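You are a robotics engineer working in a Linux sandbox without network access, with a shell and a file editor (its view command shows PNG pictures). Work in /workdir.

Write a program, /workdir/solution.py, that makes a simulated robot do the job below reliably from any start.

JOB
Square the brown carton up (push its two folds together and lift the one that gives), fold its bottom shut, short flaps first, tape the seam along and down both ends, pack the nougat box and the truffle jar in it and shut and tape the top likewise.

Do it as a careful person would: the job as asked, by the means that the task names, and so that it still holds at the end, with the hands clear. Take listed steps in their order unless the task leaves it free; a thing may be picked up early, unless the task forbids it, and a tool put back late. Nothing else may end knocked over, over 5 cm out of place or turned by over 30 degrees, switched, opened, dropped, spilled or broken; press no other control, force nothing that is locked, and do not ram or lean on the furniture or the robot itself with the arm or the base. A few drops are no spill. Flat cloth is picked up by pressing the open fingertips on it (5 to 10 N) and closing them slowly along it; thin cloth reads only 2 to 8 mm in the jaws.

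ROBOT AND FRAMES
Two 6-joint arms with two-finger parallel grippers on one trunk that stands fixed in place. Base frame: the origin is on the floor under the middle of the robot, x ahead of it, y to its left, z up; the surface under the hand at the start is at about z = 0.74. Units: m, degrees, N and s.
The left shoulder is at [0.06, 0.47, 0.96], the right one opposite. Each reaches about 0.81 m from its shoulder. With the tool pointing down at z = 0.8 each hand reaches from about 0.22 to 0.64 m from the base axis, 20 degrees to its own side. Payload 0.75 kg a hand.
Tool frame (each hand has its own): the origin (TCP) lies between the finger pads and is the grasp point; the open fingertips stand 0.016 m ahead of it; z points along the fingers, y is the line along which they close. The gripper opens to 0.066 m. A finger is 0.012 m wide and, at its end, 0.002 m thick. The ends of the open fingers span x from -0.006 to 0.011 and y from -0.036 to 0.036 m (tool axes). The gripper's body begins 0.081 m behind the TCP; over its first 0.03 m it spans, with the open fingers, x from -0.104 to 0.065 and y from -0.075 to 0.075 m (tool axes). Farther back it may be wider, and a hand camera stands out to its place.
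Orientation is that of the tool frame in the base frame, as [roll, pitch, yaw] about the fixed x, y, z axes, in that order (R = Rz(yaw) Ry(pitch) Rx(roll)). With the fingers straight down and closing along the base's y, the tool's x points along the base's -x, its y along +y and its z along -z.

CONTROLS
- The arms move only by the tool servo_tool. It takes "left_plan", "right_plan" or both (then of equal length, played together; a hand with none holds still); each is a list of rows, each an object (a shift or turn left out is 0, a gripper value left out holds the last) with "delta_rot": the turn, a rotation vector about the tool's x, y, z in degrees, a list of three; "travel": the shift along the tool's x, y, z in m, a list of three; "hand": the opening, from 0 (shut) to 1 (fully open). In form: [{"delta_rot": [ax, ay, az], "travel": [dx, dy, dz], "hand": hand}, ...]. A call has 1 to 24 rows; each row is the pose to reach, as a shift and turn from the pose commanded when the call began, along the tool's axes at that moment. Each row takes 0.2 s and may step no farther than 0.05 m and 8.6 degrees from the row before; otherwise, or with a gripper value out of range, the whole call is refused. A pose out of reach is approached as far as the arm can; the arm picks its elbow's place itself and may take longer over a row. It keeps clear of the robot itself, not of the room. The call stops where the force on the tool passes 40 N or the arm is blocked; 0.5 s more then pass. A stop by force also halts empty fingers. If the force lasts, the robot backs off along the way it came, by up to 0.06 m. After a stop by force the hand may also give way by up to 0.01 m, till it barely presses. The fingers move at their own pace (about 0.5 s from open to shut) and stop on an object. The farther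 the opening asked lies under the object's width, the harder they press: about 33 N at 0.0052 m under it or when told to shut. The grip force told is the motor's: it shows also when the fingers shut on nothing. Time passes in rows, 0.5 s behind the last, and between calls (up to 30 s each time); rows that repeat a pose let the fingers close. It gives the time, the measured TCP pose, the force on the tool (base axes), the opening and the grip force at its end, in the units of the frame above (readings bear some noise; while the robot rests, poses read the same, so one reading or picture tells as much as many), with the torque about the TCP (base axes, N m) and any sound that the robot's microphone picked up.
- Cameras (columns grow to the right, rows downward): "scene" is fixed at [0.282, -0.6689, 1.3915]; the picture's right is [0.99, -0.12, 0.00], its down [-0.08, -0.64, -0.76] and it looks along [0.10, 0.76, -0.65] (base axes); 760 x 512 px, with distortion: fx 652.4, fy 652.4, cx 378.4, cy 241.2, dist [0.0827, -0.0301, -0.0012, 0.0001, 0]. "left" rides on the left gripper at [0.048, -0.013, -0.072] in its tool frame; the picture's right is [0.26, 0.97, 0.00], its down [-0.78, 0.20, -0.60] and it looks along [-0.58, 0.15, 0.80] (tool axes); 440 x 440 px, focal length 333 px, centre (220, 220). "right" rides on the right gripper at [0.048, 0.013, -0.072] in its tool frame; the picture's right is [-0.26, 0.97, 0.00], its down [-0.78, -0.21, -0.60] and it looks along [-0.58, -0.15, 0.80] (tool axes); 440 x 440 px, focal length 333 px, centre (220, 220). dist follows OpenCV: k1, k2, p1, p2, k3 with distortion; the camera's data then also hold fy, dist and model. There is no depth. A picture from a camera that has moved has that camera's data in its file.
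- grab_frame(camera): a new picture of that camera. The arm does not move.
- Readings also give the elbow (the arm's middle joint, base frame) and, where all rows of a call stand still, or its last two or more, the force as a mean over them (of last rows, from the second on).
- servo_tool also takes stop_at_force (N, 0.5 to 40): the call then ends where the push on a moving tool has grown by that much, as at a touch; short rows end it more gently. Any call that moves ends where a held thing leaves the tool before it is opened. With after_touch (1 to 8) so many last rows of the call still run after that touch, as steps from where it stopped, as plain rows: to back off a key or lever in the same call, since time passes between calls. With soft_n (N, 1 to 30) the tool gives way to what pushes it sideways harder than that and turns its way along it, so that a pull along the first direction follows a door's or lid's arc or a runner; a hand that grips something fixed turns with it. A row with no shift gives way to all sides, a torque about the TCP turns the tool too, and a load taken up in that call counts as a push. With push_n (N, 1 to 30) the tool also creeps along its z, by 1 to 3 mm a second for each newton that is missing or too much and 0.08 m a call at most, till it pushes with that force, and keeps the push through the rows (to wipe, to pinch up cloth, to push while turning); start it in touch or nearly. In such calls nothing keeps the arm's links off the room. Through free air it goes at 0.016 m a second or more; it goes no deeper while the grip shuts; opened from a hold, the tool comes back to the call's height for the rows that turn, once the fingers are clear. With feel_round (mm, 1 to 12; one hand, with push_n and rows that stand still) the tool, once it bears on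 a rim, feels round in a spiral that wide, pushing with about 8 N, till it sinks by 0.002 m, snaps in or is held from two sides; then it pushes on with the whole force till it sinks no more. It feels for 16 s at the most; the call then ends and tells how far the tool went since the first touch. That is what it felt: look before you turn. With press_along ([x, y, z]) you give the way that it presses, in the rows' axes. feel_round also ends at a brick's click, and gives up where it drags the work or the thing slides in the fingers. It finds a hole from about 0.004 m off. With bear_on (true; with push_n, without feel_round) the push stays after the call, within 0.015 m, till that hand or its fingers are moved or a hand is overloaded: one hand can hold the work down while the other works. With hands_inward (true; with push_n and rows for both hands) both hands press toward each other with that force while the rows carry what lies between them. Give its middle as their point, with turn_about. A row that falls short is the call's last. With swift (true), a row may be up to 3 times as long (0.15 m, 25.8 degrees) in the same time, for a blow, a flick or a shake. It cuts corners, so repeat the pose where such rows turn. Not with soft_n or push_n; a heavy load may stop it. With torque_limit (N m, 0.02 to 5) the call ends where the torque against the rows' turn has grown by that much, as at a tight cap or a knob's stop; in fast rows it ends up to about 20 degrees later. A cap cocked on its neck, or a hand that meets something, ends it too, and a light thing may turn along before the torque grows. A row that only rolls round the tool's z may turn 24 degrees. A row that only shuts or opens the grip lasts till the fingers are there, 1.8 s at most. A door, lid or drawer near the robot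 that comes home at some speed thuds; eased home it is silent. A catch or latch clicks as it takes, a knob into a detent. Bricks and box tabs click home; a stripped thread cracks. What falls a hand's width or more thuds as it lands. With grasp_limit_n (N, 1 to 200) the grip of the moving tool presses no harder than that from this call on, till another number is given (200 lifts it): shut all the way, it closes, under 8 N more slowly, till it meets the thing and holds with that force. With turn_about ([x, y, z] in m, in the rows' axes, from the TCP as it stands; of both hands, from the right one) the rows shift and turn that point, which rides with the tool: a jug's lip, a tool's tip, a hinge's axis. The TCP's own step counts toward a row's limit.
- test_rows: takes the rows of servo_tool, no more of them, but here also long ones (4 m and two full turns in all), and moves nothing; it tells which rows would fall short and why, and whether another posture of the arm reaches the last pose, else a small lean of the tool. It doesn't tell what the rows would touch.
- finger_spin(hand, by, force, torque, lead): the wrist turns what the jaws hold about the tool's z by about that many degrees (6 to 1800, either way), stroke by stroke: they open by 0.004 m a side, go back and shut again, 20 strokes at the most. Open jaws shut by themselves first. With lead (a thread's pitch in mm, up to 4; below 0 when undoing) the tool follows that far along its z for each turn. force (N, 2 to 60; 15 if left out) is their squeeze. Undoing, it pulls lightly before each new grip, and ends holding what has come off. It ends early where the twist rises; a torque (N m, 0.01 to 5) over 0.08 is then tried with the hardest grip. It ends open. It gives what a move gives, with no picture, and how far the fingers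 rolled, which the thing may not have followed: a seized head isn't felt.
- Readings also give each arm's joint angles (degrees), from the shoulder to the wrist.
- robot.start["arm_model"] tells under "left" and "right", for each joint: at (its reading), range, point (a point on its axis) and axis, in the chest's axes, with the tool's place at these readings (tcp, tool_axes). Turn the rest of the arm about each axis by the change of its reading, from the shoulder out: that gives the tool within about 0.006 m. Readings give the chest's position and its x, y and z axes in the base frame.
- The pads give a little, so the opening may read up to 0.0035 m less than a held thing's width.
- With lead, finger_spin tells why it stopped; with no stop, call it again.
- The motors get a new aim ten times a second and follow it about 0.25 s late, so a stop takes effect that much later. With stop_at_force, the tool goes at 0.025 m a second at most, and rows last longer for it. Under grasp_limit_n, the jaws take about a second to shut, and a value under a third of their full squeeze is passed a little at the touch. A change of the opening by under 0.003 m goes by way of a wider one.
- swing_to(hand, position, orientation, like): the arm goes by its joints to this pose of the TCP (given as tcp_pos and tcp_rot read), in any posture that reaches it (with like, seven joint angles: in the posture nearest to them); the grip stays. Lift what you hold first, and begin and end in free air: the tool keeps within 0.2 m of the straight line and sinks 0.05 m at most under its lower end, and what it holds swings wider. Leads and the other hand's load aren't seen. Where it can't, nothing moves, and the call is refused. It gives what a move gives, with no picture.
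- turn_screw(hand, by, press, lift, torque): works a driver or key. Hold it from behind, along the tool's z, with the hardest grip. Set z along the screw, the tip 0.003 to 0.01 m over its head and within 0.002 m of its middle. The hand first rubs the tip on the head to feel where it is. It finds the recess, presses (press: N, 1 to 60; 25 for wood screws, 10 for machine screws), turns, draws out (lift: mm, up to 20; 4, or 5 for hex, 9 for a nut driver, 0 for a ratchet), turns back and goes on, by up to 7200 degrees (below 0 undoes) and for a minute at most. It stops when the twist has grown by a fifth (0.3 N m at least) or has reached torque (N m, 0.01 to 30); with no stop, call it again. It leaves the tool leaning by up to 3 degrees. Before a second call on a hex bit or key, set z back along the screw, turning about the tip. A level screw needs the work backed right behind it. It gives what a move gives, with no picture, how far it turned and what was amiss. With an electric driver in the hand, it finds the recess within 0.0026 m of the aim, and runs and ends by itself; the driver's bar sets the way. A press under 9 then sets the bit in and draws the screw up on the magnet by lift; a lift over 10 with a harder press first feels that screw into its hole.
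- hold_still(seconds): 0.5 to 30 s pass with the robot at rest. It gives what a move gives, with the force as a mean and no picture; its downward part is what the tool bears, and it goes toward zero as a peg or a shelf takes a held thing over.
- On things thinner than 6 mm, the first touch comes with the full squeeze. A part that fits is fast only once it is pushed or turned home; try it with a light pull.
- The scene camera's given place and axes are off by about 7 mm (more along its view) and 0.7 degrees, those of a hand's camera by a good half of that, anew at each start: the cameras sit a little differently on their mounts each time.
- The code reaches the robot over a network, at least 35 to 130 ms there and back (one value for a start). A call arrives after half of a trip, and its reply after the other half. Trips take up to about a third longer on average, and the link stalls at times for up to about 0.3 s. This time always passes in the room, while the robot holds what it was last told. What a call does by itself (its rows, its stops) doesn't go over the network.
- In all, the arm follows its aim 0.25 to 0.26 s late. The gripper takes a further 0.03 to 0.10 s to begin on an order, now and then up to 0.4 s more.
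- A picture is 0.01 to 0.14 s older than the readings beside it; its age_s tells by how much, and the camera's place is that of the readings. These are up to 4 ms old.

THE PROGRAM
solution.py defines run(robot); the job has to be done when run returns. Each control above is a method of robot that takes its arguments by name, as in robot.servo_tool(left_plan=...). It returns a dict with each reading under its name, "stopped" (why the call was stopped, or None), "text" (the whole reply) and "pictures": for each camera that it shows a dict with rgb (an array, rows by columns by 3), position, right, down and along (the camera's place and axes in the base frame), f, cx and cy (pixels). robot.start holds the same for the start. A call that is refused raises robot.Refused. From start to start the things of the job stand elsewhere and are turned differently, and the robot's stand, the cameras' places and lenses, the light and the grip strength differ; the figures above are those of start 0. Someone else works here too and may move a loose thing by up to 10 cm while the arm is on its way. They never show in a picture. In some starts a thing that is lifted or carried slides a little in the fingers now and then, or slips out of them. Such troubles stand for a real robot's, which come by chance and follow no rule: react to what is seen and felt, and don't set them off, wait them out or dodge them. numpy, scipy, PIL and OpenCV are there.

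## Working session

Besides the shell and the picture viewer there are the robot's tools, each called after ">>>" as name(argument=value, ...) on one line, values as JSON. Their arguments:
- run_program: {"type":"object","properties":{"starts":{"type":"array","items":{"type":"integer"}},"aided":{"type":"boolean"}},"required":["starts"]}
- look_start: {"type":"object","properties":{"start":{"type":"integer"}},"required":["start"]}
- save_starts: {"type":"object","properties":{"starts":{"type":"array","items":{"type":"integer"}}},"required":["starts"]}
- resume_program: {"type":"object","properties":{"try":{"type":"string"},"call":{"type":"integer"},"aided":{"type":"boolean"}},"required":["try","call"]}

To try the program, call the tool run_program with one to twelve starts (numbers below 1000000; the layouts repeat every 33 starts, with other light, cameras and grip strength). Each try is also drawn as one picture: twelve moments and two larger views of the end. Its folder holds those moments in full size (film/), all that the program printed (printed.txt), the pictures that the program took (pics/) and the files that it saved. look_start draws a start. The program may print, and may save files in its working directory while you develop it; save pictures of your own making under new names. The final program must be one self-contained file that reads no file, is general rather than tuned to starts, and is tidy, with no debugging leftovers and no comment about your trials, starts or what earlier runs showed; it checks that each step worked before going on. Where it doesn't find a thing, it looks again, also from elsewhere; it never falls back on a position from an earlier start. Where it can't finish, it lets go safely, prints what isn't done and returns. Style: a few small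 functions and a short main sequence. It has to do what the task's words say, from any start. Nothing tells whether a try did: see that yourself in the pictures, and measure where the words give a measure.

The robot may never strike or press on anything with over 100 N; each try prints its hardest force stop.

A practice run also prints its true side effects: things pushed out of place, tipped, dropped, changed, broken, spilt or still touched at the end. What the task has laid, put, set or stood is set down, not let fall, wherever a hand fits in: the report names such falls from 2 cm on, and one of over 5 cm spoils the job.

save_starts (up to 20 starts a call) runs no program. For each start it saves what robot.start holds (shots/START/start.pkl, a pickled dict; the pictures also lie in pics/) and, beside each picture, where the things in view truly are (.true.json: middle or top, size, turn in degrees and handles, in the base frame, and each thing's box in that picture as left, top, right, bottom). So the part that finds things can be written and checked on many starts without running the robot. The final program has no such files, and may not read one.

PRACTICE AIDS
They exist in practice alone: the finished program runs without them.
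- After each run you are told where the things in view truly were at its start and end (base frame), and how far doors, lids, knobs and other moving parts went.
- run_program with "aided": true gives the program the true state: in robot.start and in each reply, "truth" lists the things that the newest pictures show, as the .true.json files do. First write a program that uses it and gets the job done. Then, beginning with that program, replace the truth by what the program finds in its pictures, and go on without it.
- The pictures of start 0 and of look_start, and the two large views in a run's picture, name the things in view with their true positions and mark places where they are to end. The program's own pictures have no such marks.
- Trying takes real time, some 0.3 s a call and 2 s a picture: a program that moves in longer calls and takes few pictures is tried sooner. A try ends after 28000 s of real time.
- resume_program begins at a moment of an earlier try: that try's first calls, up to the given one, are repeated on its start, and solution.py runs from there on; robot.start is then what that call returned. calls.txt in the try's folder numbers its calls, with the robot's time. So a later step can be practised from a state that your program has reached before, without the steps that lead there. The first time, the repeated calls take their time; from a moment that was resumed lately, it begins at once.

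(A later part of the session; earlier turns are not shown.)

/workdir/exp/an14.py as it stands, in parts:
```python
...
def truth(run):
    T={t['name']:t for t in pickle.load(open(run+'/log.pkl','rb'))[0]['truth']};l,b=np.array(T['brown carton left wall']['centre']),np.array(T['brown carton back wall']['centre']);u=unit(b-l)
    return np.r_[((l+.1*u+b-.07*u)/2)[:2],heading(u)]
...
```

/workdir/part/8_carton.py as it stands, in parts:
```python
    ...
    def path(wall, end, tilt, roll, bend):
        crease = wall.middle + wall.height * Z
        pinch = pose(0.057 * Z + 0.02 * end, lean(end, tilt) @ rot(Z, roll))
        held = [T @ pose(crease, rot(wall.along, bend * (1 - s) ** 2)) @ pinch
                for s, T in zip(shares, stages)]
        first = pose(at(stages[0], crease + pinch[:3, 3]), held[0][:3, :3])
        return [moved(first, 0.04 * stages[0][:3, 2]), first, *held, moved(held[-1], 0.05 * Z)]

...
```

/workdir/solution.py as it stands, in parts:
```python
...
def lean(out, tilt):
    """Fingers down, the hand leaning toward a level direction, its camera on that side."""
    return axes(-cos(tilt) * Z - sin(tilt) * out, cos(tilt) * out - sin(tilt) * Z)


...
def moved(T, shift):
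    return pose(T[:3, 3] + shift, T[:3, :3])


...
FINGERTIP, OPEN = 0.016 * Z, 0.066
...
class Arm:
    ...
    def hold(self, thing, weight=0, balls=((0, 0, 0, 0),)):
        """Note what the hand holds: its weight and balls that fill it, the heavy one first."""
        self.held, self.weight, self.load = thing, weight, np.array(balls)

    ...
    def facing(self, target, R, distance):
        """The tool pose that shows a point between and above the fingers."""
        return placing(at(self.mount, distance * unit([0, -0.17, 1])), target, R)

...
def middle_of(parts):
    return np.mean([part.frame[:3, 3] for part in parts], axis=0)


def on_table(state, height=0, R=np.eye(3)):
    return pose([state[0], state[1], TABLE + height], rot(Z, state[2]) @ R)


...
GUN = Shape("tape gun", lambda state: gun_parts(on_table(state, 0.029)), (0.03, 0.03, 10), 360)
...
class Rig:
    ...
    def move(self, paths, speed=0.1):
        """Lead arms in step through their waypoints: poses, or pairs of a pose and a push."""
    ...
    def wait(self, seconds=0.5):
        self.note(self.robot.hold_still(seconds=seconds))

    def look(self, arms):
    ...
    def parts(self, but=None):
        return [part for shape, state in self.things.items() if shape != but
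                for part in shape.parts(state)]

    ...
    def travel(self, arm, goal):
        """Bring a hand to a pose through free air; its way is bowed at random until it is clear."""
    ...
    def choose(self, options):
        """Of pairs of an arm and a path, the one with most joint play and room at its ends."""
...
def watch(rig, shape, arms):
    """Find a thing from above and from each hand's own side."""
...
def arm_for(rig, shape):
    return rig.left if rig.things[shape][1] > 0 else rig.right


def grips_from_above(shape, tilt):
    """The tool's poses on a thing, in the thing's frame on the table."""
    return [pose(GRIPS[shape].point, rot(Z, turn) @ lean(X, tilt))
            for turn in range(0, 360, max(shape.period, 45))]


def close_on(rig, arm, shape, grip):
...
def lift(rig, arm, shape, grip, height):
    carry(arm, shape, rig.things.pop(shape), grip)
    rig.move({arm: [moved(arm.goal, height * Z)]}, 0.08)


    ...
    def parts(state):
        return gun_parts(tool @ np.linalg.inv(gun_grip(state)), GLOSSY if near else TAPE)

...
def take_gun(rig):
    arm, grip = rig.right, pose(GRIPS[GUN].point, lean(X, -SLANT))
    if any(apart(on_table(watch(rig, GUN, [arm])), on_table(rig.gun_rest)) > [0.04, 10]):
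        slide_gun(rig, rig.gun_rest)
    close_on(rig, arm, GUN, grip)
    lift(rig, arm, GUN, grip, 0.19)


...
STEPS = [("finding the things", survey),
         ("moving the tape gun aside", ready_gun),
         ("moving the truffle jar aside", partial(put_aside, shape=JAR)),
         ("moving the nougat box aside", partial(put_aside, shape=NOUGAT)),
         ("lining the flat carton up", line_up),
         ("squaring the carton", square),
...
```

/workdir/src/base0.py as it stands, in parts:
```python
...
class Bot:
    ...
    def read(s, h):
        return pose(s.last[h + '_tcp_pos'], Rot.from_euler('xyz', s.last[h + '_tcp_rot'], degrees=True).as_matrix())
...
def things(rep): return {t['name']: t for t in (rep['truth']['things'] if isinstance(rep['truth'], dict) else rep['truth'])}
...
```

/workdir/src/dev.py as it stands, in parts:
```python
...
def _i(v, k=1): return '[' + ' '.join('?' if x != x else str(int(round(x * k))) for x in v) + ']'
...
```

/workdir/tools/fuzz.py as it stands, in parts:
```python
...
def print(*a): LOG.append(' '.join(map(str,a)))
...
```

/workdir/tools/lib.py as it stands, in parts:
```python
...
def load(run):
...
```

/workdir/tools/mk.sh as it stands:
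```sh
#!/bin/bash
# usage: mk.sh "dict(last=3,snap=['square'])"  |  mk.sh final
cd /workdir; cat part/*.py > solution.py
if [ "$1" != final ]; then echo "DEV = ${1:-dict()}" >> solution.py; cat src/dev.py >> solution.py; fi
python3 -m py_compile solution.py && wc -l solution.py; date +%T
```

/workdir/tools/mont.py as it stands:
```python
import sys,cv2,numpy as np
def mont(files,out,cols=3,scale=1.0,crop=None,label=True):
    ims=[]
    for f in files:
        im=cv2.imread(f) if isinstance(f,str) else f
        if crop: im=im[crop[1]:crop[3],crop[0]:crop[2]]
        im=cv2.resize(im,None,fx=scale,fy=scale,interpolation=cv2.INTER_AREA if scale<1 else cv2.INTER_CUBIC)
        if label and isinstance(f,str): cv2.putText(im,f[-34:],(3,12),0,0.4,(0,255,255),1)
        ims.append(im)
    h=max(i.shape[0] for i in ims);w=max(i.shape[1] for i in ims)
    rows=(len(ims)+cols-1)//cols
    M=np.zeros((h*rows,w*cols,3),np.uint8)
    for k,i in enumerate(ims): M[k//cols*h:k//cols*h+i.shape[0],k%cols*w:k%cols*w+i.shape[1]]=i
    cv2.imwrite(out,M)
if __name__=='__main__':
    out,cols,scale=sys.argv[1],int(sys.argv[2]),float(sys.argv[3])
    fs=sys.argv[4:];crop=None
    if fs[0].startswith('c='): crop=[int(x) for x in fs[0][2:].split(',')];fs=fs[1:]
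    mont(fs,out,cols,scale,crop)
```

>>> run_program(starts=[117,104,111,124,125,126,127,128,129,131,132,133])

```text
start 117: the program ran to its end; ended at 1539 s after 689 calls; force stops 0; side effects: none; picture: runs/072_start117/film.png
truly, at the start (base frame, m): brown carton middle [0.423, -0.018, 0.742], turned -100.0 degrees; nougat box middle [0.325, 0.279, 0.757], turned 73.0 degrees; brown carton inside top [0.379, -0.01, 0.813], turned -100.0 degrees; truffle jar middle [0.339, -0.288, 0.776], turned 175.0 degrees; brown carton back bottom flap middle [0.314, -0.14, 0.751], turned to 0.0 degrees (shut 90.0, open 0.0); brown carton right bottom flap middle [0.312, -0.171, 0.744], turned to -0.0 degrees (shut 90.0, open 0.0); brown carton left bottom flap middle [0.347, 0.026, 0.748], turned to 0.0 degrees (shut 90.0, open 0.0); brown carton front bottom flap middle [0.338, -0.003, 0.742], turned to 0.0 degrees (shut 90.0, open 0.0); brown carton back wall middle [0.399, -0.155, 0.751], turned to 178.0 degrees (shut 90.0, open 0.0); brown carton right wall middle [0.393, -0.185, 0.744], turned to 2.0 degrees (shut 90.0, open 0.0); brown carton left wall middle [0.428, 0.012, 0.748], turned to 2.0 degrees (shut 90.0, open 0.0); brown carton back top flap middle [0.484, -0.171, 0.751], turned to 0.0 degrees (shut 90.0, open 0.0); brown carton right top flap middle [0.474, -0.2, 0.744], turned to -0.0 degrees (shut 90.0, open 0.0); brown carton left top flap middle [0.509, -0.002, 0.748], turned to 0.0 degrees (shut 90.0, open 0.0); brown carton front top flap middle [0.508, -0.033, 0.742], turned to 0.0 degrees (shut 90.0, open 0.0)
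truly, at the end (base frame, m): brown carton middle [0.342, -0.095, 0.792], turned 158.0 degrees; red tape gun middle [0.559, -0.376, 0.769], turned 16.0 degrees; brown carton front top flap middle [0.356, -0.062, 0.843], turned to 90.3 degrees (shut 90.0, open 0.0)
truly, parts that move: brown carton back bottom flap turns from 90 (shut) to 0 (open) degrees: 0 at the start, -12.8 to 90.4 on the way, 90 at the end; brown carton right bottom flap turns from 90 (shut) to 0 (open) degrees: -0 at the start, -0 to 138.4 on the way, 89.7 at the end; brown carton left bottom flap turns from 90 (shut) to 0 (open) degrees: 0 at the start, 0 to 138.7 on the way, 89.7 at the end; brown carton front bottom flap turns from 90 (shut) to 0 (open) degrees: 0 at the start, -1.5 to 90.4 on the way, 90 at the end; brown carton back wall turns from 90 (shut) to 0 (open) degrees: 178 at the start, 45 to 178 on the way, 90.1 at the end; brown carton right wall turns from 90 (shut) to 0 (open) degrees: 2 at the start, 2 to 135 on the way, 89.9 at the end; brown carton left wall turns from 90 (shut) to 0 (open) degrees: 2 at the start, 2 to 135 on the way, 89.9 at the end; brown carton back top flap turns from 90 (shut) to 0 (open) degrees: 0 at the start, -106.3 to 90.4 on the way, 90.3 at the end

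start 104: the program ran to its end; ended at 1537 s after 691 calls; force stops 0; side effects: none; picture: runs/072_start104/film.png
truly, at the start (base frame, m): brown carton middle [0.366, 0.045, 0.742], turned -56.0 degrees; nougat box middle [0.52, 0.377, 0.757], turned -58.0 degrees; brown carton inside top [0.329, 0.021, 0.813], turned -56.0 degrees; truffle jar middle [0.31, -0.167, 0.776], turned -112.0 degrees; brown carton left wall middle [0.349, 0.07, 0.748], turned to 2.0 degrees (shut 90.0, open 0.0); brown carton left top flap middle [0.417, 0.116, 0.748], turned to 0.0 degrees (shut 90.0, open 0.0); brown carton left bottom flap middle [0.28, 0.025, 0.748], turned to 0.0 degrees (shut 90.0, open 0.0); brown carton front bottom flap middle [0.294, -0.003, 0.742], turned to 0.0 degrees (shut 90.0, open 0.0); brown carton back bottom flap middle [0.372, -0.119, 0.751], turned to 0.0 degrees (shut 90.0, open 0.0); brown carton front top flap middle [0.437, 0.093, 0.742], turned to 0.0 degrees (shut 90.0, open 0.0); brown carton back wall middle [0.444, -0.071, 0.751], turned to 178.0 degrees (shut 90.0, open 0.0); brown carton back top flap middle [0.515, -0.023, 0.751], turned to 0.0 degrees (shut 90.0, open 0.0)
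truly, at the end (base frame, m): brown carton middle [0.346, -0.096, 0.792], turned 157.0 degrees; red tape gun middle [0.509, -0.331, 0.769], turned 19.0 degrees
truly, parts that move: brown carton left wall turns from 90 (shut) to 0 (open) degrees: 2 at the start, 2 to 135 on the way, 89.8 at the end; brown carton left top flap turns from 90 (shut) to 0 (open) degrees: 0 at the start, 0 to 140.7 on the way, 90 at the end; brown carton left bottom flap turns from 90 (shut) to 0 (open) degrees: 0 at the start, 0 to 138.7 on the way, 89.7 at the end; brown carton front bottom flap turns from 90 (shut) to 0 (open) degrees: 0 at the start, -1.5 to 90.4 on the way, 90 at the end; brown carton back bottom flap turns from 90 (shut) to 0 (open) degrees: 0 at the start, -12.4 to 90.4 on the way, 90 at the end; brown carton front top flap turns from 90 (shut) to 0 (open) degrees: 0 at the start, -112.5 to 90.4 on the way, 90.3 at the end; brown carton back wall turns from 90 (shut) to 0 (open) degrees: 178 at the start, 45 to 178 on the way, 90.2 at the end; brown carton back top flap turns from 90 (shut) to 0 (open) degrees: 0 at the start, -106.8 to 90.4 on the way, 90.3 at the end

start 111: the program ran to its end; ended at 1524 s after 697 calls; force stops 0; side effects: none; picture: runs/072_start111/film.png
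truly, at the start (base frame, m): brown carton middle [0.445, -0.009, 0.742], turned -93.0 degrees; nougat box middle [0.356, 0.295, 0.757], turned -23.0 degrees; brown carton inside top [0.4, -0.006, 0.813], turned -93.0 degrees; truffle jar middle [0.439, -0.283, 0.776], turned 128.0 degrees; brown carton back bottom flap middle [0.35, -0.143, 0.751], turned to 0.0 degrees (shut 90.0, open 0.0); brown carton right bottom flap middle [0.352, -0.174, 0.744], turned to -0.0 degrees (shut 90.0, open 0.0); brown carton back wall middle [0.436, -0.148, 0.751], turned to 178.0 degrees (shut 90.0, open 0.0); brown carton right wall middle [0.435, -0.179, 0.744], turned to 2.0 degrees (shut 90.0, open 0.0); brown carton front bottom flap middle [0.358, -0.004, 0.742], turned to 0.0 degrees (shut 90.0, open 0.0); brown carton left bottom flap middle [0.364, 0.026, 0.748], turned to 0.0 degrees (shut 90.0, open 0.0); brown carton left wall middle [0.446, 0.021, 0.748], turned to 2.0 degrees (shut 90.0, open 0.0); brown carton back top flap middle [0.523, -0.153, 0.751], turned to 0.0 degrees (shut 90.0, open 0.0); brown carton right top flap middle [0.517, -0.183, 0.744], turned to -0.0 degrees (shut 90.0, open 0.0); brown carton front top flap middle [0.531, -0.014, 0.742], turned to 0.0 degrees (shut 90.0, open 0.0); brown carton left top flap middle [0.529, 0.017, 0.748], turned to 0.0 degrees (shut 90.0, open 0.0)
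truly, at the end (base frame, m): brown carton middle [0.349, -0.092, 0.792], turned 157.0 degrees; red tape gun middle [0.538, -0.436, 0.769], turned -5.0 degrees; brown carton front top flap middle [0.362, -0.059, 0.843], turned to 90.3 degrees (shut 90.0, open 0.0)
truly, parts that move: brown carton back bottom flap turns from 90 (shut) to 0 (open) degrees: 0 at the start, -11.9 to 90.4 on the way, 90 at the end; brown carton right bottom flap turns from 90 (shut) to 0 (open) degrees: -0 at the start, -0 to 138.8 on the way, 89.7 at the end; brown carton back wall turns from 90 (shut) to 0 (open) degrees: 178 at the start, 45 to 178 on the way, 90.4 at the end; brown carton right wall turns from 90 (shut) to 0 (open) degrees: 2 at the start, 2 to 135 on the way, 89.6 at the end; brown carton front bottom flap turns from 90 (shut) to 0 (open) degrees: 0 at the start, -0.7 to 90.4 on the way, 90 at the end; brown carton left bottom flap turns from 90 (shut) to 0 (open) degrees: 0 at the start, 0 to 138.7 on the way, 89.7 at the end; brown carton left wall turns from 90 (shut) to 0 (open) degrees: 2 at the start, 2 to 135 on the way, 89.6 at the end; brown carton back top flap turns from 90 (shut) to 0 (open) degrees: 0 at the start, -108.5 to 90.5 on the way, 90.3 at the end

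start 124: the program ran to its end; ended at 1546 s after 695 calls; force stops 0; side effects: none; picture: runs/072_start124/film.png
truly, at the start (base frame, m): brown carton middle [0.403, 0.065, 0.742], turned -78.0 degrees; nougat box middle [0.511, 0.275, 0.757], turned 19.0 degrees; brown carton inside top [0.36, 0.055, 0.813], turned -78.0 degrees; truffle jar middle [0.482, -0.21, 0.776], turned -63.0 degrees; brown carton back bottom flap middle [0.349, -0.09, 0.751], turned to 0.0 degrees (shut 90.0, open 0.0); brown carton left wall middle [0.397, 0.094, 0.748], turned to 2.0 degrees (shut 90.0, open 0.0); brown carton right bottom flap middle [0.359, -0.119, 0.744], turned to -0.0 degrees (shut 90.0, open 0.0); brown carton left top flap middle [0.477, 0.112, 0.748], turned to 0.0 degrees (shut 90.0, open 0.0); brown carton back wall middle [0.433, -0.072, 0.751], turned to 178.0 degrees (shut 90.0, open 0.0); brown carton right wall middle [0.44, -0.101, 0.744], turned to 2.0 degrees (shut 90.0, open 0.0); brown carton left bottom flap middle [0.316, 0.077, 0.748], turned to 0.0 degrees (shut 90.0, open 0.0); brown carton front top flap middle [0.488, 0.084, 0.742], turned to 0.0 degrees (shut 90.0, open 0.0); brown carton front bottom flap middle [0.319, 0.047, 0.742], turned to 0.0 degrees (shut 90.0, open 0.0); brown carton back top flap middle [0.518, -0.053, 0.751], turned to 0.0 degrees (shut 90.0, open 0.0); brown carton right top flap middle [0.52, -0.083, 0.744], turned to -0.0 degrees (shut 90.0, open 0.0); red tape gun middle [0.487, -0.365, 0.769], turned 3.0 degrees
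truly, at the end (base frame, m): brown carton middle [0.352, -0.09, 0.792], turned 158.0 degrees; red tape gun middle [0.492, -0.369, 0.769], turned 2.0 degrees
truly, parts that move: brown carton back bottom flap turns from 90 (shut) to 0 (open) degrees: 0 at the start, -12.8 to 90.4 on the way, 90 at the end; brown carton left wall turns from 90 (shut) to 0 (open) degrees: 2 at the start, 2 to 135 on the way, 89.8 at the end; brown carton right bottom flap turns from 90 (shut) to 0 (open) degrees: -0 at the start, -0 to 139 on the way, 89.7 at the end; brown carton left top flap turns from 90 (shut) to 0 (open) degrees: 0 at the start, 0 to 141.2 on the way, 90 at the end; brown carton back wall turns from 90 (shut) to 0 (open) degrees: 178 at the start, 45 to 178 on the way, 90.2 at the end; brown carton right wall turns from 90 (shut) to 0 (open) degrees: 2 at the start, 2 to 135 on the way, 89.8 at the end; brown carton left bottom flap turns from 90 (shut) to 0 (open) degrees: 0 at the start, 0 to 138.7 on the way, 89.7 at the end; brown carton front top flap turns from 90 (shut) to 0 (open) degrees: 0 at the start, -109.9 to 90.4 on the way, 90.3 at the end

start 125: the program ran to its end; ended at 1526 s after 691 calls; force stops 0; side effects: none; picture: runs/072_start125/film.png
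truly, at the start (base frame, m): brown carton middle [0.455, 0.02, 0.742], turned -90.0 degrees; nougat box middle [0.508, 0.251, 0.757], turned -147.0 degrees; brown carton inside top [0.41, 0.02, 0.813], turned -90.0 degrees; truffle jar middle [0.363, -0.264, 0.776], turned -54.0 degrees; brown carton back bottom flap middle [0.369, -0.12, 0.751], turned to 0.0 degrees (shut 90.0, open 0.0); brown carton back wall middle [0.455, -0.12, 0.751], turned to 178.0 degrees (shut 90.0, open 0.0); brown carton front bottom flap middle [0.369, 0.02, 0.742], turned to 0.0 degrees (shut 90.0, open 0.0); brown carton left bottom flap middle [0.373, 0.05, 0.748], turned to 0.0 degrees (shut 90.0, open 0.0); brown carton left wall middle [0.455, 0.05, 0.748], turned to 2.0 degrees (shut 90.0, open 0.0); brown carton back top flap middle [0.541, -0.12, 0.751], turned to 0.0 degrees (shut 90.0, open 0.0); brown carton front top flap middle [0.541, 0.02, 0.742], turned to 0.0 degrees (shut 90.0, open 0.0); brown carton left top flap middle [0.537, 0.05, 0.748], turned to 0.0 degrees (shut 90.0, open 0.0); red tape gun middle [0.489, -0.416, 0.769], turned 10.0 degrees
truly, at the end (base frame, m): brown carton middle [0.35, -0.094, 0.792], turned 157.0 degrees; red tape gun middle [0.491, -0.418, 0.769], turned 9.0 degrees
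truly, parts that move: brown carton back bottom flap turns from 90 (shut) to 0 (open) degrees: 0 at the start, -11.1 to 90.4 on the way, 90 at the end; brown carton back wall turns from 90 (shut) to 0 (open) degrees: 178 at the start, 45 to 178 on the way, 90.2 at the end; brown carton front bottom flap turns from 90 (shut) to 0 (open) degrees: 0 at the start, -1 to 90.4 on the way, 90 at the end; brown carton left bottom flap turns from 90 (shut) to 0 (open) degrees: 0 at the start, 0 to 138.5 on the way, 89.7 at the end; brown carton left wall turns from 90 (shut) to 0 (open) degrees: 2 at the start, 2 to 135 on the way, 89.8 at the end; brown carton back top flap turns from 90 (shut) to 0 (open) degrees: 0 at the start, -107 to 90.4 on the way, 90.3 at the end; brown carton front top flap turns from 90 (shut) to 0 (open) degrees: 0 at the start, -110.9 to 90.4 on the way, 90.3 at the end; brown carton left top flap turns from 90 (shut) to 0 (open) degrees: 0 at the start, 0 to 140.7 on the way, 90 at the end

start 126: the program ran to its end; ended at 1185 s after 543 calls; force stops 0; side effects: none; picture: runs/072_start126/film.png
truly, at the start (base frame, m): brown carton middle [0.455, 0.02, 0.742], turned -90.0 degrees; nougat box middle [0.49, 0.179, 0.757], turned -26.0 degrees; brown carton inside top [0.41, 0.02, 0.813], turned -90.0 degrees; truffle jar middle [0.416, -0.271, 0.776], turned -48.0 degrees; brown carton left bottom flap middle [0.373, 0.05, 0.748], turned to 0.0 degrees (shut 90.0, open 0.0); brown carton front bottom flap middle [0.369, 0.02, 0.742], turned to 0.0 degrees (shut 90.0, open 0.0); brown carton back bottom flap middle [0.369, -0.12, 0.751], turned to 0.0 degrees (shut 90.0, open 0.0); brown carton left wall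 middle [0.455, 0.05, 0.748], turned to 2.0 degrees (shut 90.0, open 0.0); brown carton back wall middle [0.455, -0.12, 0.751], turned to 178.0 degrees (shut 90.0, open 0.0); brown carton left top flap middle [0.537, 0.05, 0.748], turned to 0.0 degrees (shut 90.0, open 0.0); brown carton front top flap middle [0.541, 0.02, 0.742], turned to 0.0 degrees (shut 90.0, open 0.0); brown carton back top flap middle [0.541, -0.12, 0.751], turned to 0.0 degrees (shut 90.0, open 0.0); red tape gun middle [0.489, -0.416, 0.769], turned 10.0 degrees
truly, at the end (base frame, m): brown carton middle [0.352, -0.079, 0.861], turned -29.0 degrees; truffle jar middle [0.359, -0.567, 0.776], turned 177.0 degrees; red tape gun middle [0.417, -0.372, 0.789], turned -27.0 degrees; brown carton front bottom flap middle [0.365, -0.054, 0.935], turned to 51.2 degrees (shut 90.0, open 0.0)
truly, parts that move: brown carton left bottom flap turns from 90 (shut) to 0 (open) degrees: 0 at the start, 0 to 138.6 on the way, 87.4 at the end; brown carton front bottom flap turns from 90 (shut) to 0 (open) degrees: 0 at the start, -1.5 to 90.3 on the way, 51.2 at the end; brown carton back bottom flap turns from 90 (shut) to 0 (open) degrees: 0 at the start, -11.7 to 90.3 on the way, 51.2 at the end; brown carton left wall turns from 90 (shut) to 0 (open) degrees: 2 at the start, 2 to 135 on the way, 89.2 at the end; brown carton back wall turns from 90 (shut) to 0 (open) degrees: 178 at the start, 45 to 178 on the way, 90.8 at the end; brown carton left top flap turns from 90 (shut) to 0 (open) degrees: 0 at the start, 0 to 0 on the way, 0 at the end; brown carton front top flap turns from 90 (shut) to 0 (open) degrees: 0 at the start, -2.8 to 3.4 on the way, 1.4 at the end; brown carton back top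 flap turns from 90 (shut) to 0 (open) degrees: 0 at the start, -0.2 to 4.4 on the way, 1.1 at the end
While taping the bottom: the tape gun does not sit in the hand.
While letting go: the tape gun slipped out of the fingers.
While taping the bottom: the tape gun is not to be seen as it should be.
While taping the bottom: the tape gun is not to be seen as it should be.
While taping the bottom: the tape gun is not to be seen as it should be.
While taping the bottom: the tape gun is not to be seen as it should be.
While taping the bottom: the tape gun is not to be seen as it should be.
Not done: taping the bottom, turning the carton over, spreading the long flaps, packing the nougat box, packing the truffle jar, folding the short top flaps, folding the long top flaps, taping the top, putting the tape gun back

start 127: the program ran to its end; ended at 1491 s after 688 calls; force stops 0; side effects: none; picture: runs/072_start127/film.png
truly, at the start (base frame, m): brown carton middle [0.405, 0.07, 0.742], turned -90.0 degrees; nougat box middle [0.414, 0.23, 0.757], turned 32.0 degrees; brown carton inside top [0.36, 0.07, 0.813], turned -90.0 degrees; truffle jar middle [0.406, -0.21, 0.776], turned 97.0 degrees; brown carton back bottom flap middle [0.319, -0.07, 0.751], turned to 0.0 degrees (shut 90.0, open 0.0); brown carton back wall middle [0.405, -0.07, 0.751], turned to 178.0 degrees (shut 90.0, open 0.0); brown carton left bottom flap middle [0.323, 0.1, 0.748], turned to 0.0 degrees (shut 90.0, open 0.0); brown carton left wall middle [0.405, 0.1, 0.748], turned to 2.0 degrees (shut 90.0, open 0.0); brown carton back top flap middle [0.491, -0.07, 0.751], turned to 0.0 degrees (shut 90.0, open 0.0); brown carton front bottom flap middle [0.319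, 0.07, 0.742], turned to 0.0 degrees (shut 90.0, open 0.0); brown carton left top flap middle [0.487, 0.1, 0.748], turned to 0.0 degrees (shut 90.0, open 0.0); brown carton front top flap middle [0.491, 0.07, 0.742], turned to 0.0 degrees (shut 90.0, open 0.0); red tape gun middle [0.439, -0.366, 0.769], turned 10.0 degrees
truly, at the end (base frame, m): brown carton middle [0.346, -0.09, 0.792], turned 158.0 degrees; red tape gun middle [0.441, -0.37, 0.769], turned 9.0 degrees
truly, parts that move: brown carton back bottom flap turns from 90 (shut) to 0 (open) degrees: 0 at the start, -13.3 to 90.4 on the way, 90 at the end; brown carton back wall turns from 90 (shut) to 0 (open) degrees: 178 at the start, 45 to 178 on the way, 90.2 at the end; brown carton left bottom flap turns from 90 (shut) to 0 (open) degrees: 0 at the start, 0 to 138.5 on the way, 89.7 at the end; brown carton left wall turns from 90 (shut) to 0 (open) degrees: 2 at the start, 2 to 135 on the way, 89.8 at the end; brown carton back top flap turns from 90 (shut) to 0 (open) degrees: 0 at the start, -108.9 to 90.4 on the way, 90.3 at the end; brown carton front bottom flap turns from 90 (shut) to 0 (open) degrees: 0 at the start, -1.4 to 90.4 on the way, 90 at the end; brown carton left top flap turns from 90 (shut) to 0 (open) degrees: 0 at the start, 0 to 140.9 on the way, 90 at the end; brown carton front top flap turns from 90 (shut) to 0 (open) degrees: 0 at the start, -110.7 to 90.4 on the way, 90.3 at the end

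start 128: the program ran to its end; ended at 1579 s after 695 calls; force stops 0; side effects: none; picture: runs/072_start128/film.png
truly, at the start (base frame, m): brown carton middle [0.333, 0.156, 0.742], turned -108.0 degrees; nougat box middle [0.362, 0.368, 0.757], turned -83.0 degrees; brown carton inside top [0.291, 0.17, 0.813], turned -108.0 degrees; truffle jar middle [0.341, -0.164, 0.776], turned 86.0 degrees; brown carton back top flap middle [0.371, -0.004, 0.751], turned to 0.0 degrees (shut 90.0, open 0.0); brown carton back wall middle [0.289, 0.023, 0.751], turned to 178.0 degrees (shut 90.0, open 0.0); brown carton right wall middle [0.28, -0.006, 0.744], turned to 2.0 degrees (shut 90.0, open 0.0); brown carton back bottom flap middle [0.207, 0.05, 0.751], turned to 0.0 degrees (shut 90.0, open 0.0); brown carton left bottom flap middle [0.265, 0.21, 0.748], turned to 0.0 degrees (shut 90.0, open 0.0); brown carton front top flap middle [0.415, 0.128, 0.742], turned to 0.0 degrees (shut 90.0, open 0.0); brown carton left wall middle [0.343, 0.184, 0.748], turned to 2.0 degrees (shut 90.0, open 0.0); brown carton left top flap middle [0.421, 0.158, 0.748], turned to 0.0 degrees (shut 90.0, open 0.0); brown carton front bottom flap middle [0.252, 0.183, 0.742], turned to 0.0 degrees (shut 90.0, open 0.0); leaflet middle [0.629, 0.105, 0.873], turned -92.0 degrees; red tape gun middle [0.486, -0.329, 0.769], turned -10.0 degrees
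truly, at the end (base frame, m): brown carton middle [0.33, -0.092, 0.792], turned 156.0 degrees; red tape gun middle [0.488, -0.334, 0.769], turned -11.0 degrees; brown carton front top flap middle [0.344, -0.06, 0.843], turned to 90.3 degrees (shut 90.0, open 0.0)
truly, parts that move: brown carton back top flap turns from 90 (shut) to 0 (open) degrees: 0 at the start, -107.9 to 90.4 on the way, 90.3 at the end; brown carton back wall turns from 90 (shut) to 0 (open) degrees: 178 at the start, 45 to 178 on the way, 90.1 at the end; brown carton right wall turns from 90 (shut) to 0 (open) degrees: 2 at the start, 2 to 135 on the way, 89.9 at the end; brown carton back bottom flap turns from 90 (shut) to 0 (open) degrees: 0 at the start, -13 to 90.4 on the way, 90 at the end; brown carton left bottom flap turns from 90 (shut) to 0 (open) degrees: 0 at the start, 0 to 138.6 on the way, 89.7 at the end; brown carton front top flap turns from 90 (shut) to 0 (open) degrees: 0 at the start, -110.6 to 90.4 on the way, 90.3 at the end; brown carton left wall turns from 90 (shut) to 0 (open) degrees: 2 at the start, 2 to 135 on the way, 89.9 at the end; brown carton left top flap turns from 90 (shut) to 0 (open) degrees: 0 at the start, 0 to 140.6 on the way, 90 at the end

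start 129: the program ran to its end; ended at 1585 s after 717 calls; force stops 0; side effects: none; picture: runs/072_start129/film.png
truly, at the start (base frame, m): brown carton middle [0.404, 0.012, 0.742], turned -103.0 degrees; nougat box middle [0.54, 0.197, 0.757], turned -167.0 degrees; brown carton inside top [0.361, 0.022, 0.813], turned -103.0 degrees; truffle jar middle [0.409, -0.283, 0.776], turned 174.0 degrees; brown carton back wall middle [0.373, -0.124, 0.751], turned to 178.0 degrees (shut 90.0, open 0.0); brown carton back bottom flap middle [0.289, -0.105, 0.751], turned to 0.0 degrees (shut 90.0, open 0.0); brown carton right wall middle [0.366, -0.154, 0.744], turned to 2.0 degrees (shut 90.0, open 0.0); brown carton right bottom flap middle [0.286, -0.135, 0.744], turned to -0.0 degrees (shut 90.0, open 0.0); brown carton back top flap middle [0.457, -0.144, 0.751], turned to 0.0 degrees (shut 90.0, open 0.0); brown carton right top flap middle [0.447, -0.172, 0.744], turned to -0.0 degrees (shut 90.0, open 0.0); brown carton left bottom flap middle [0.331, 0.06, 0.748], turned to 0.0 degrees (shut 90.0, open 0.0); brown carton front bottom flap middle [0.32, 0.031, 0.742], turned to 0.0 degrees (shut 90.0, open 0.0); brown carton left wall middle [0.411, 0.041, 0.748], turned to 2.0 degrees (shut 90.0, open 0.0); brown carton front top flap middle [0.488, -0.007, 0.742], turned to 0.0 degrees (shut 90.0, open 0.0); brown carton left top flap middle [0.491, 0.023, 0.748], turned to 0.0 degrees (shut 90.0, open 0.0)
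truly, at the end (base frame, m): brown carton middle [0.351, -0.087, 0.792], turned 159.0 degrees; red tape gun middle [0.506, -0.452, 0.769], turned 20.0 degrees
truly, parts that move: brown carton back wall turns from 90 (shut) to 0 (open) degrees: 178 at the start, 45 to 178 on the way, 90.2 at the end; brown carton back bottom flap turns from 90 (shut) to 0 (open) degrees: 0 at the start, -12.6 to 90.4 on the way, 90 at the end; brown carton right wall turns from 90 (shut) to 0 (open) degrees: 2 at the start, 2 to 135 on the way, 89.8 at the end; brown carton right bottom flap turns from 90 (shut) to 0 (open) degrees: -0 at the start, -0 to 138.5 on the way, 89.7 at the end; brown carton back top flap turns from 90 (shut) to 0 (open) degrees: 0 at the start, -106.7 to 90.4 on the way, 90.3 at the end; brown carton right top flap turns from 90 (shut) to 0 (open) degrees: -0 at the start, -0 to 138.5 on the way, 90 at the end; brown carton left bottom flap turns from 90 (shut) to 0 (open) degrees: 0 at the start, 0 to 138.7 on the way, 89.7 at the end; brown carton front bottom flap turns from 90 (shut) to 0 (open) degrees: 0 at the start, -1.5 to 90.4 on the way, 90 at the end
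While packing the truffle jar: the truffle jar is no longer where it was.

start 131: the program ran to its end; ended at 1560 s after 692 calls; force stops 0; side effects: none; picture: runs/072_start131/film.png
truly, at the start (base frame, m): brown carton middle [0.405, 0.07, 0.742], turned -90.0 degrees; nougat box middle [0.415, 0.232, 0.757], turned 177.0 degrees; brown carton inside top [0.36, 0.07, 0.813], turned -90.0 degrees; truffle jar middle [0.386, -0.215, 0.776], turned -9.0 degrees; brown carton back bottom flap middle [0.319, -0.07, 0.751], turned to 0.0 degrees (shut 90.0, open 0.0); brown carton back wall middle [0.405, -0.07, 0.751], turned to 178.0 degrees (shut 90.0, open 0.0); brown carton back top flap middle [0.491, -0.07, 0.751], turned to 0.0 degrees (shut 90.0, open 0.0); brown carton front bottom flap middle [0.319, 0.07, 0.742], turned to 0.0 degrees (shut 90.0, open 0.0); brown carton left bottom flap middle [0.323, 0.1, 0.748], turned to 0.0 degrees (shut 90.0, open 0.0); brown carton left wall middle [0.405, 0.1, 0.748], turned to 2.0 degrees (shut 90.0, open 0.0); brown carton front top flap middle [0.491, 0.07, 0.742], turned to 0.0 degrees (shut 90.0, open 0.0); brown carton left top flap middle [0.487, 0.1, 0.748], turned to 0.0 degrees (shut 90.0, open 0.0); red tape gun middle [0.439, -0.366, 0.769], turned 10.0 degrees
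truly, at the end (base frame, m): brown carton middle [0.339, -0.095, 0.792], turned 157.0 degrees; red tape gun middle [0.44, -0.366, 0.769], turned 9.0 degrees; brown carton front top flap middle [0.353, -0.062, 0.843], turned to 90.3 degrees (shut 90.0, open 0.0)
truly, parts that move: brown carton back bottom flap turns from 90 (shut) to 0 (open) degrees: 0 at the start, -12.5 to 90.4 on the way, 90 at the end; brown carton back wall turns from 90 (shut) to 0 (open) degrees: 178 at the start, 45 to 178 on the way, 90.4 at the end; brown carton back top flap turns from 90 (shut) to 0 (open) degrees: 0 at the start, -107.6 to 90.4 on the way, 90.3 at the end; brown carton front bottom flap turns from 90 (shut) to 0 (open) degrees: 0 at the start, -1.2 to 90.4 on the way, 90 at the end; brown carton left bottom flap turns from 90 (shut) to 0 (open) degrees: 0 at the start, 0 to 138.8 on the way, 89.7 at the end; brown carton left wall turns from 90 (shut) to 0 (open) degrees: 2 at the start, 2 to 135 on the way, 89.6 at the end; brown carton front top flap turns from 90 (shut) to 0 (open) degrees: 0 at the start, -110.9 to 90.4 on the way, 90.3 at the end; brown carton left top flap turns from 90 (shut) to 0 (open) degrees: 0 at the start, 0 to 141 on the way, 90 at the end

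start 132: the program ran to its end; ended at 1500 s after 689 calls; force stops 0; side effects: none; picture: runs/072_start132/film.png
truly, at the start (base frame, m): brown carton middle [0.35, 0.048, 0.742], turned -84.0 degrees; nougat box middle [0.363, 0.304, 0.757], turned 71.0 degrees; brown carton inside top [0.306, 0.043, 0.813], turned -84.0 degrees; truffle jar middle [0.445, -0.289, 0.776], turned -171.0 degrees; brown carton back wall middle [0.365, -0.091, 0.751], turned to 178.0 degrees (shut 90.0, open 0.0); brown carton back bottom flap middle [0.279, -0.101, 0.751], turned to 0.0 degrees (shut 90.0, open 0.0); brown carton back top flap middle [0.451, -0.082, 0.751], turned to 0.0 degrees (shut 90.0, open 0.0); brown carton front bottom flap middle [0.264, 0.039, 0.742], turned to 0.0 degrees (shut 90.0, open 0.0); brown carton left wall middle [0.347, 0.078, 0.748], turned to 2.0 degrees (shut 90.0, open 0.0); brown carton left bottom flap middle [0.265, 0.069, 0.748], turned to 0.0 degrees (shut 90.0, open 0.0); brown carton front top flap middle [0.436, 0.057, 0.742], turned to 0.0 degrees (shut 90.0, open 0.0); brown carton left top flap middle [0.429, 0.086, 0.748], turned to 0.0 degrees (shut 90.0, open 0.0); leaflet middle [0.649, 0.078, 0.873], turned -79.0 degrees
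truly, at the end (base frame, m): brown carton middle [0.325, -0.093, 0.792], turned 156.0 degrees; red tape gun middle [0.438, -0.455, 0.769], turned -9.0 degrees
truly, parts that move: brown carton back wall turns from 90 (shut) to 0 (open) degrees: 178 at the start, 45 to 178 on the way, 90.1 at the end; brown carton back bottom flap turns from 90 (shut) to 0 (open) degrees: 0 at the start, -11.9 to 90.4 on the way, 90 at the end; brown carton back top flap turns from 90 (shut) to 0 (open) degrees: 0 at the start, -106 to 90.4 on the way, 90.3 at the end; brown carton front bottom flap turns from 90 (shut) to 0 (open) degrees: 0 at the start, -1.5 to 90.4 on the way, 90 at the end; brown carton left wall turns from 90 (shut) to 0 (open) degrees: 2 at the start, 2 to 135 on the way, 89.9 at the end; brown carton left bottom flap turns from 90 (shut) to 0 (open) degrees: 0 at the start, 0 to 138.8 on the way, 89.7 at the end; brown carton front top flap turns from 90 (shut) to 0 (open) degrees: 0 at the start, -111.5 to 90.4 on the way, 90.2 at the end; brown carton left top flap turns from 90 (shut) to 0 (open) degrees: 0 at the start, 0 to 140.8 on the way, 90 at the end

start 133: the program ran to its end; ended at 1558 s after 691 calls; force stops 0; side effects: none; picture: runs/072_start133/film.png
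truly, at the start (base frame, m): brown carton middle [0.414, -0.07, 0.742], turned -97.0 degrees; nougat box middle [0.44, 0.226, 0.757], turned 145.0 degrees; brown carton inside top [0.369, -0.065, 0.813], turned -97.0 degrees; truffle jar middle [0.292, -0.325, 0.776], turned 60.0 degrees; brown carton left bottom flap middle [0.336, -0.03, 0.748], turned to 0.0 degrees (shut 90.0, open 0.0); brown carton left wall middle [0.417, -0.04, 0.748], turned to 2.0 degrees (shut 90.0, open 0.0); brown carton front bottom flap middle [0.328, -0.06, 0.742], turned to 0.0 degrees (shut 90.0, open 0.0); brown carton back wall middle [0.396, -0.209, 0.751], turned to 178.0 degrees (shut 90.0, open 0.0); brown carton back top flap middle [0.482, -0.22, 0.751], turned to 0.0 degrees (shut 90.0, open 0.0); brown carton right bottom flap middle [0.311, -0.229, 0.744], turned to -0.0 degrees (shut 90.0, open 0.0); brown carton back bottom flap middle [0.311, -0.198, 0.751], turned to 0.0 degrees (shut 90.0, open 0.0); brown carton left top flap middle [0.499, -0.051, 0.748], turned to 0.0 degrees (shut 90.0, open 0.0); red tape gun middle [0.409, -0.489, 0.769], turned 7.0 degrees; brown carton front top flap middle [0.499, -0.081, 0.742], turned to 0.0 degrees (shut 90.0, open 0.0); leaflet middle [0.725, -0.094, 0.873], turned -72.0 degrees
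truly, at the end (base frame, m): brown carton middle [0.355, -0.093, 0.792], turned 158.0 degrees; red tape gun middle [0.414, -0.49, 0.769], turned 5.0 degrees; brown carton front top flap middle [0.368, -0.06, 0.843], turned to 90.3 degrees (shut 90.0, open 0.0)
truly, parts that move: brown carton left bottom flap turns from 90 (shut) to 0 (open) degrees: 0 at the start, 0 to 139 on the way, 89.7 at the end; brown carton left wall turns from 90 (shut) to 0 (open) degrees: 2 at the start, 2 to 135 on the way, 89.9 at the end; brown carton front bottom flap turns from 90 (shut) to 0 (open) degrees: 0 at the start, -1.6 to 90.4 on the way, 90 at the end; brown carton back wall turns from 90 (shut) to 0 (open) degrees: 178 at the start, 45 to 178 on the way, 90.1 at the end; brown carton back top flap turns from 90 (shut) to 0 (open) degrees: 0 at the start, -105.6 to 90.4 on the way, 90.3 at the end; brown carton right bottom flap turns from 90 (shut) to 0 (open) degrees: -0 at the start, -0 to 138.7 on the way, 89.7 at the end; brown carton back bottom flap turns from 90 (shut) to 0 (open) degrees: 0 at the start, -12.2 to 90.4 on the way, 90 at the end; brown carton left top flap turns from 90 (shut) to 0 (open) degrees: 0 at the start, 0 to 141.1 on the way, 90 at the end
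```

```bash
cd /workdir; cp solution.py final_v3.py; ls runs/072_start126/pics | grep png | sed -n '78,100p' | tr '\n' ' '; sed -n '318,375p' runs/072_start126/calls.txt | awk '{printf "%s:%s:%s ", $1,$2,substr($4,1,5)}'
```

```text
351_right.png 370_left.png 371_right.png 376_left.png 378_right.png 382_right.png 387_right.png 392_right.png 408_left.png 409_right.png 414_right.png 418_right.png 422_right.png 426_right.png 430_right.png 434_right.png 447_left.png 448_right.png 453_right.png 457_right.png 461_right.png 464_right.png 468_right.png 318:637.5:hold_ 319:639.2:servo 320:641.1:servo 321:642.5:servo 322:646.2:servo 323:650.0:servo 324:650.8:servo 325:651.8:hold_ 326:651.9:grab_ 327:651.9:grab_ 328:661.3:servo 329:662.5:servo 330:663.2:servo 331:664.2:hold_ 332:664.5:grab_ 333:664.6:grab_ 334:676.8:servo 335:677.5:servo 336:678.6:hold_ 337:678.6:grab_ 338:679.6:servo 339:685.3:servo 340:686.2:servo 341:687.3:hold_ 342:687.3:grab_ 343:689.3:servo 344:690.5:servo 345:693.4:servo 346:694.5:hold_ 347:694.6:grab_ 348:696.7:swing 349:697.5:swing 350:698.3:servo 351:699.0:swing 352:699.8:swing 353:700.7:servo 354:703.1:servo 355:708.1:servo 356:713.5:servo 357:715.5:servo 358:720.5:servo 359:725.5:servo 360:726.7:servo 361:727.7:hold_ 362:727.8:grab_ 363:727.8:grab_ 364:740.2:servo 365:741.0:servo 366:742.0:hold_ 367:742.0:grab_ 368:747.7:servo 369:750.6:servo 370:751.7:hold_ 371:751.7:grab_ 372:758.6:servo 373:762.3:servo 374:763.4:hold_ 375:763.4:grab_ 
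```

```bash
cd /workdir; P=runs/072_start126/pics; python3 tools/mont.py view/a.jpg 4 0.9 $P/387_right.png $P/392_right.png $P/414_right.png $P/418_right.png $P/422_right.png $P/426_right.png $P/430_right.png runs/070_start100/pics/412_right.png
```

```text
(no output)
```

View /workdir/view/a.jpg

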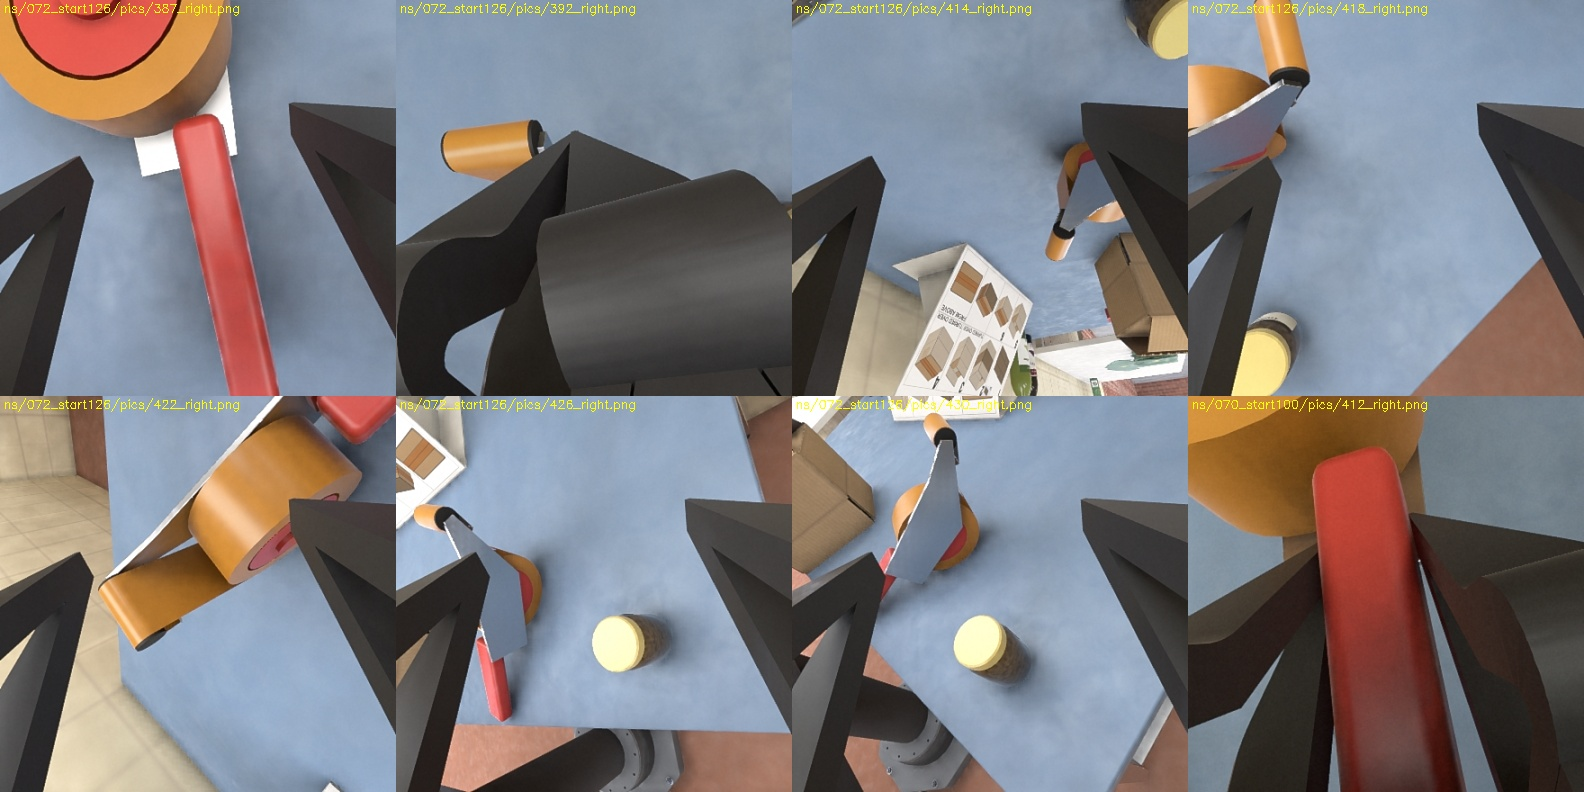

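```bash
cd /workdir; cat > /tmp/t.py <<'EOF'
exec(open('/workdir/tools/lib.py').read())
import subprocess
for f in subprocess.getoutput("grep -l 'slipped' /workdir/runs/*/out.txt").split():
    run=os.path.dirname(f)
    try: L=pickle.load(open(run+'/log.pkl','rb'))
    except Exception: continue
    for i,e in enumerate(L):
        for h in ('left','right'):
            held=e.get('arms',{}).get(h,{}).get('held')
            if held and e['kind']=='servo_tool' and e['rep'][h+'_finger_gap']<.005:
                n=held[0];nx=[(x['n'],t) for x in L[i+4:i+40] if x['kind']=='grab_frame' for k,t in x['truth'].items() if n in k]
                print(run[-11:],e['n'],n,[s.split(':')[0] for s in e['stack']][-4:-2],nx and (nx[0][1]['centre'],nx[0][1]['yaw'],nx[0][1]['tilt']),_i(held[1][:2],1000))
L=load('069_start49');print({k:v for e in L for k,v in e['truth'].items() if 'gun' in k or 'jar' in k or 'noug' in k})
EOF
python3 /tmp/t.py; grep DONE runs/069_start49/out.txt | cut -c1-60 | head -14
```

```text
055_start26 578 truffle jar ['pack', 'lift'] ([0.363, -0.571, 0.776], 138.0, 0) [362 -570]
062_start13 497 nougat box ['put_in', 'lift'] ([0.418, 0.39, 0.757], 3.0, 0) [418 390]
067_start14 147 truffle jar ['set_down', 'travel'] ([0.414, -0.339, 0.776], -131.0, 0) [414 -278]
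069_start47 500 nougat box ['put_in', 'lift'] ([0.451, 0.386, 0.757], -1.0, 0) [451 391]
069_start47 694 tape gun ['lay_gun_down', 'travel'] ([0.569, -0.502, 0.769], -3.0, 0) [627 -574]
{'nougat box': {'name': 'nougat box', 'centre': [0.365, -0.045, 0.764], 'size': [0.13, 0.05, 0.034], 'yaw': 156.0, 'tilt': 0, 'foot_top_z': [0.747, 0.781]}, 'truffle jar': {'name': 'truffle jar', 'centre': [0.386, 0.006, 0.779], 'size': [0.052, 0.052, 0.072], 'yaw': -111.0, 'tilt': 0, 'foot_top_z': [0.743, 0.816]}, 'red tape gun': {'name': 'red tape gun', 'centre': [0.464, -0.3, 0.769], 'size': [0.307, 0.125, 0.058], 'yaw': 22.0, 'tilt': 0, 'foot_top_z': [0.74, 0.798], 'handles': [[0.384, -0.351, 0.769]]}}
DONE 0 finding the things call=116 t=252 C?
DONE 1 moving the tape gun aside call=135 t=284 C?
DONE 2 moving the truffle jar aside call=156 t=322 C?
DONE 3 moving the nougat box aside call=176 t=358 C[428 90 7
DONE 4 lining up call=199 t=404 C[387 -17 746] h-91 up90 a2 
DONE 5 squaring the carton call=231 t=473 C[388 11 814] h-91
DONE 6 standing it up call=253 t=513 C[384 -13 861] h-90 up0
DONE 7 folding the short bottom flaps call=285 t=578 C[387 -
DONE 8 turning the carton call=307 t=621 C[382 -16 861] h-28
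DONE 9 folding the long bottom flaps call=338 t=686 C[391 -1
DONE 10 taping the bottom call=417 t=882 C?
DONE 11 turning the carton over call=452 t=976 C[380 -16 792
DONE 12 spreading the long flaps call=480 t=1038 C[380 -20 7
DONE 13 packing the nougat box call=509 t=1094 C[373 -26 792
```

```bash
cd /workdir; cat > src/drop.py <<'EOF'

def _true(name): return next((t for n, t in _spy.truth.items() if name in n), None)
def drop(rig, shape, height, wait=0):
    arm = arm_for(rig, shape)
    if rig.__dict__.get('gun_rest') is None: rig.gun_rest = rig.things[GUN].copy()
    if shape == GUN:
        take_gun(rig); rig.move({arm: [moved(arm.goal, (height - .19) * Z)]})
    else:
        state = watch(rig, shape, [arm])
        grip = rig.choose((arm, [on_table(state) @ g], g) for g in grips_from_above(shape, 12))[2]
        close_on(rig, arm, shape, grip); lift(rig, arm, shape, grip, height)
    _, state, grip = arm.held; arm.hold(None); rig.things[shape] = state
    rig.grip([arm], OPEN); rig.wait(1)
    rig.travel(arm, arm.facing(middle_of(shape.parts(state)), lean(-X, 0), 0.42)); rig.look([arm])
    t = _true(shape.name); print('DROP', _spy.n, shape.name, height, t)
    return t is None or t['tilt'] > 10
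def drops(rig, shape, heights):
    for h in heights:
        if drop(rig, shape, h): return
STEPS[10:] = eval(DEV['steps'])
EOF
tools/mk.sh "dict(tries=1,steps='[(\"jar\",partial(drops,shape=JAR,heights=(.06,.1,.12,.17))),(\"nougat\",partial(drops,shape=NOUGAT,heights=(.1,.12,.17))),(\"gun\",partial(drops,shape=GUN,heights=(.1,.15,.19,.19,.22)))]')"; cat src/drop.py >> solution.py
```

```text
1619 solution.py
00:55:17
```

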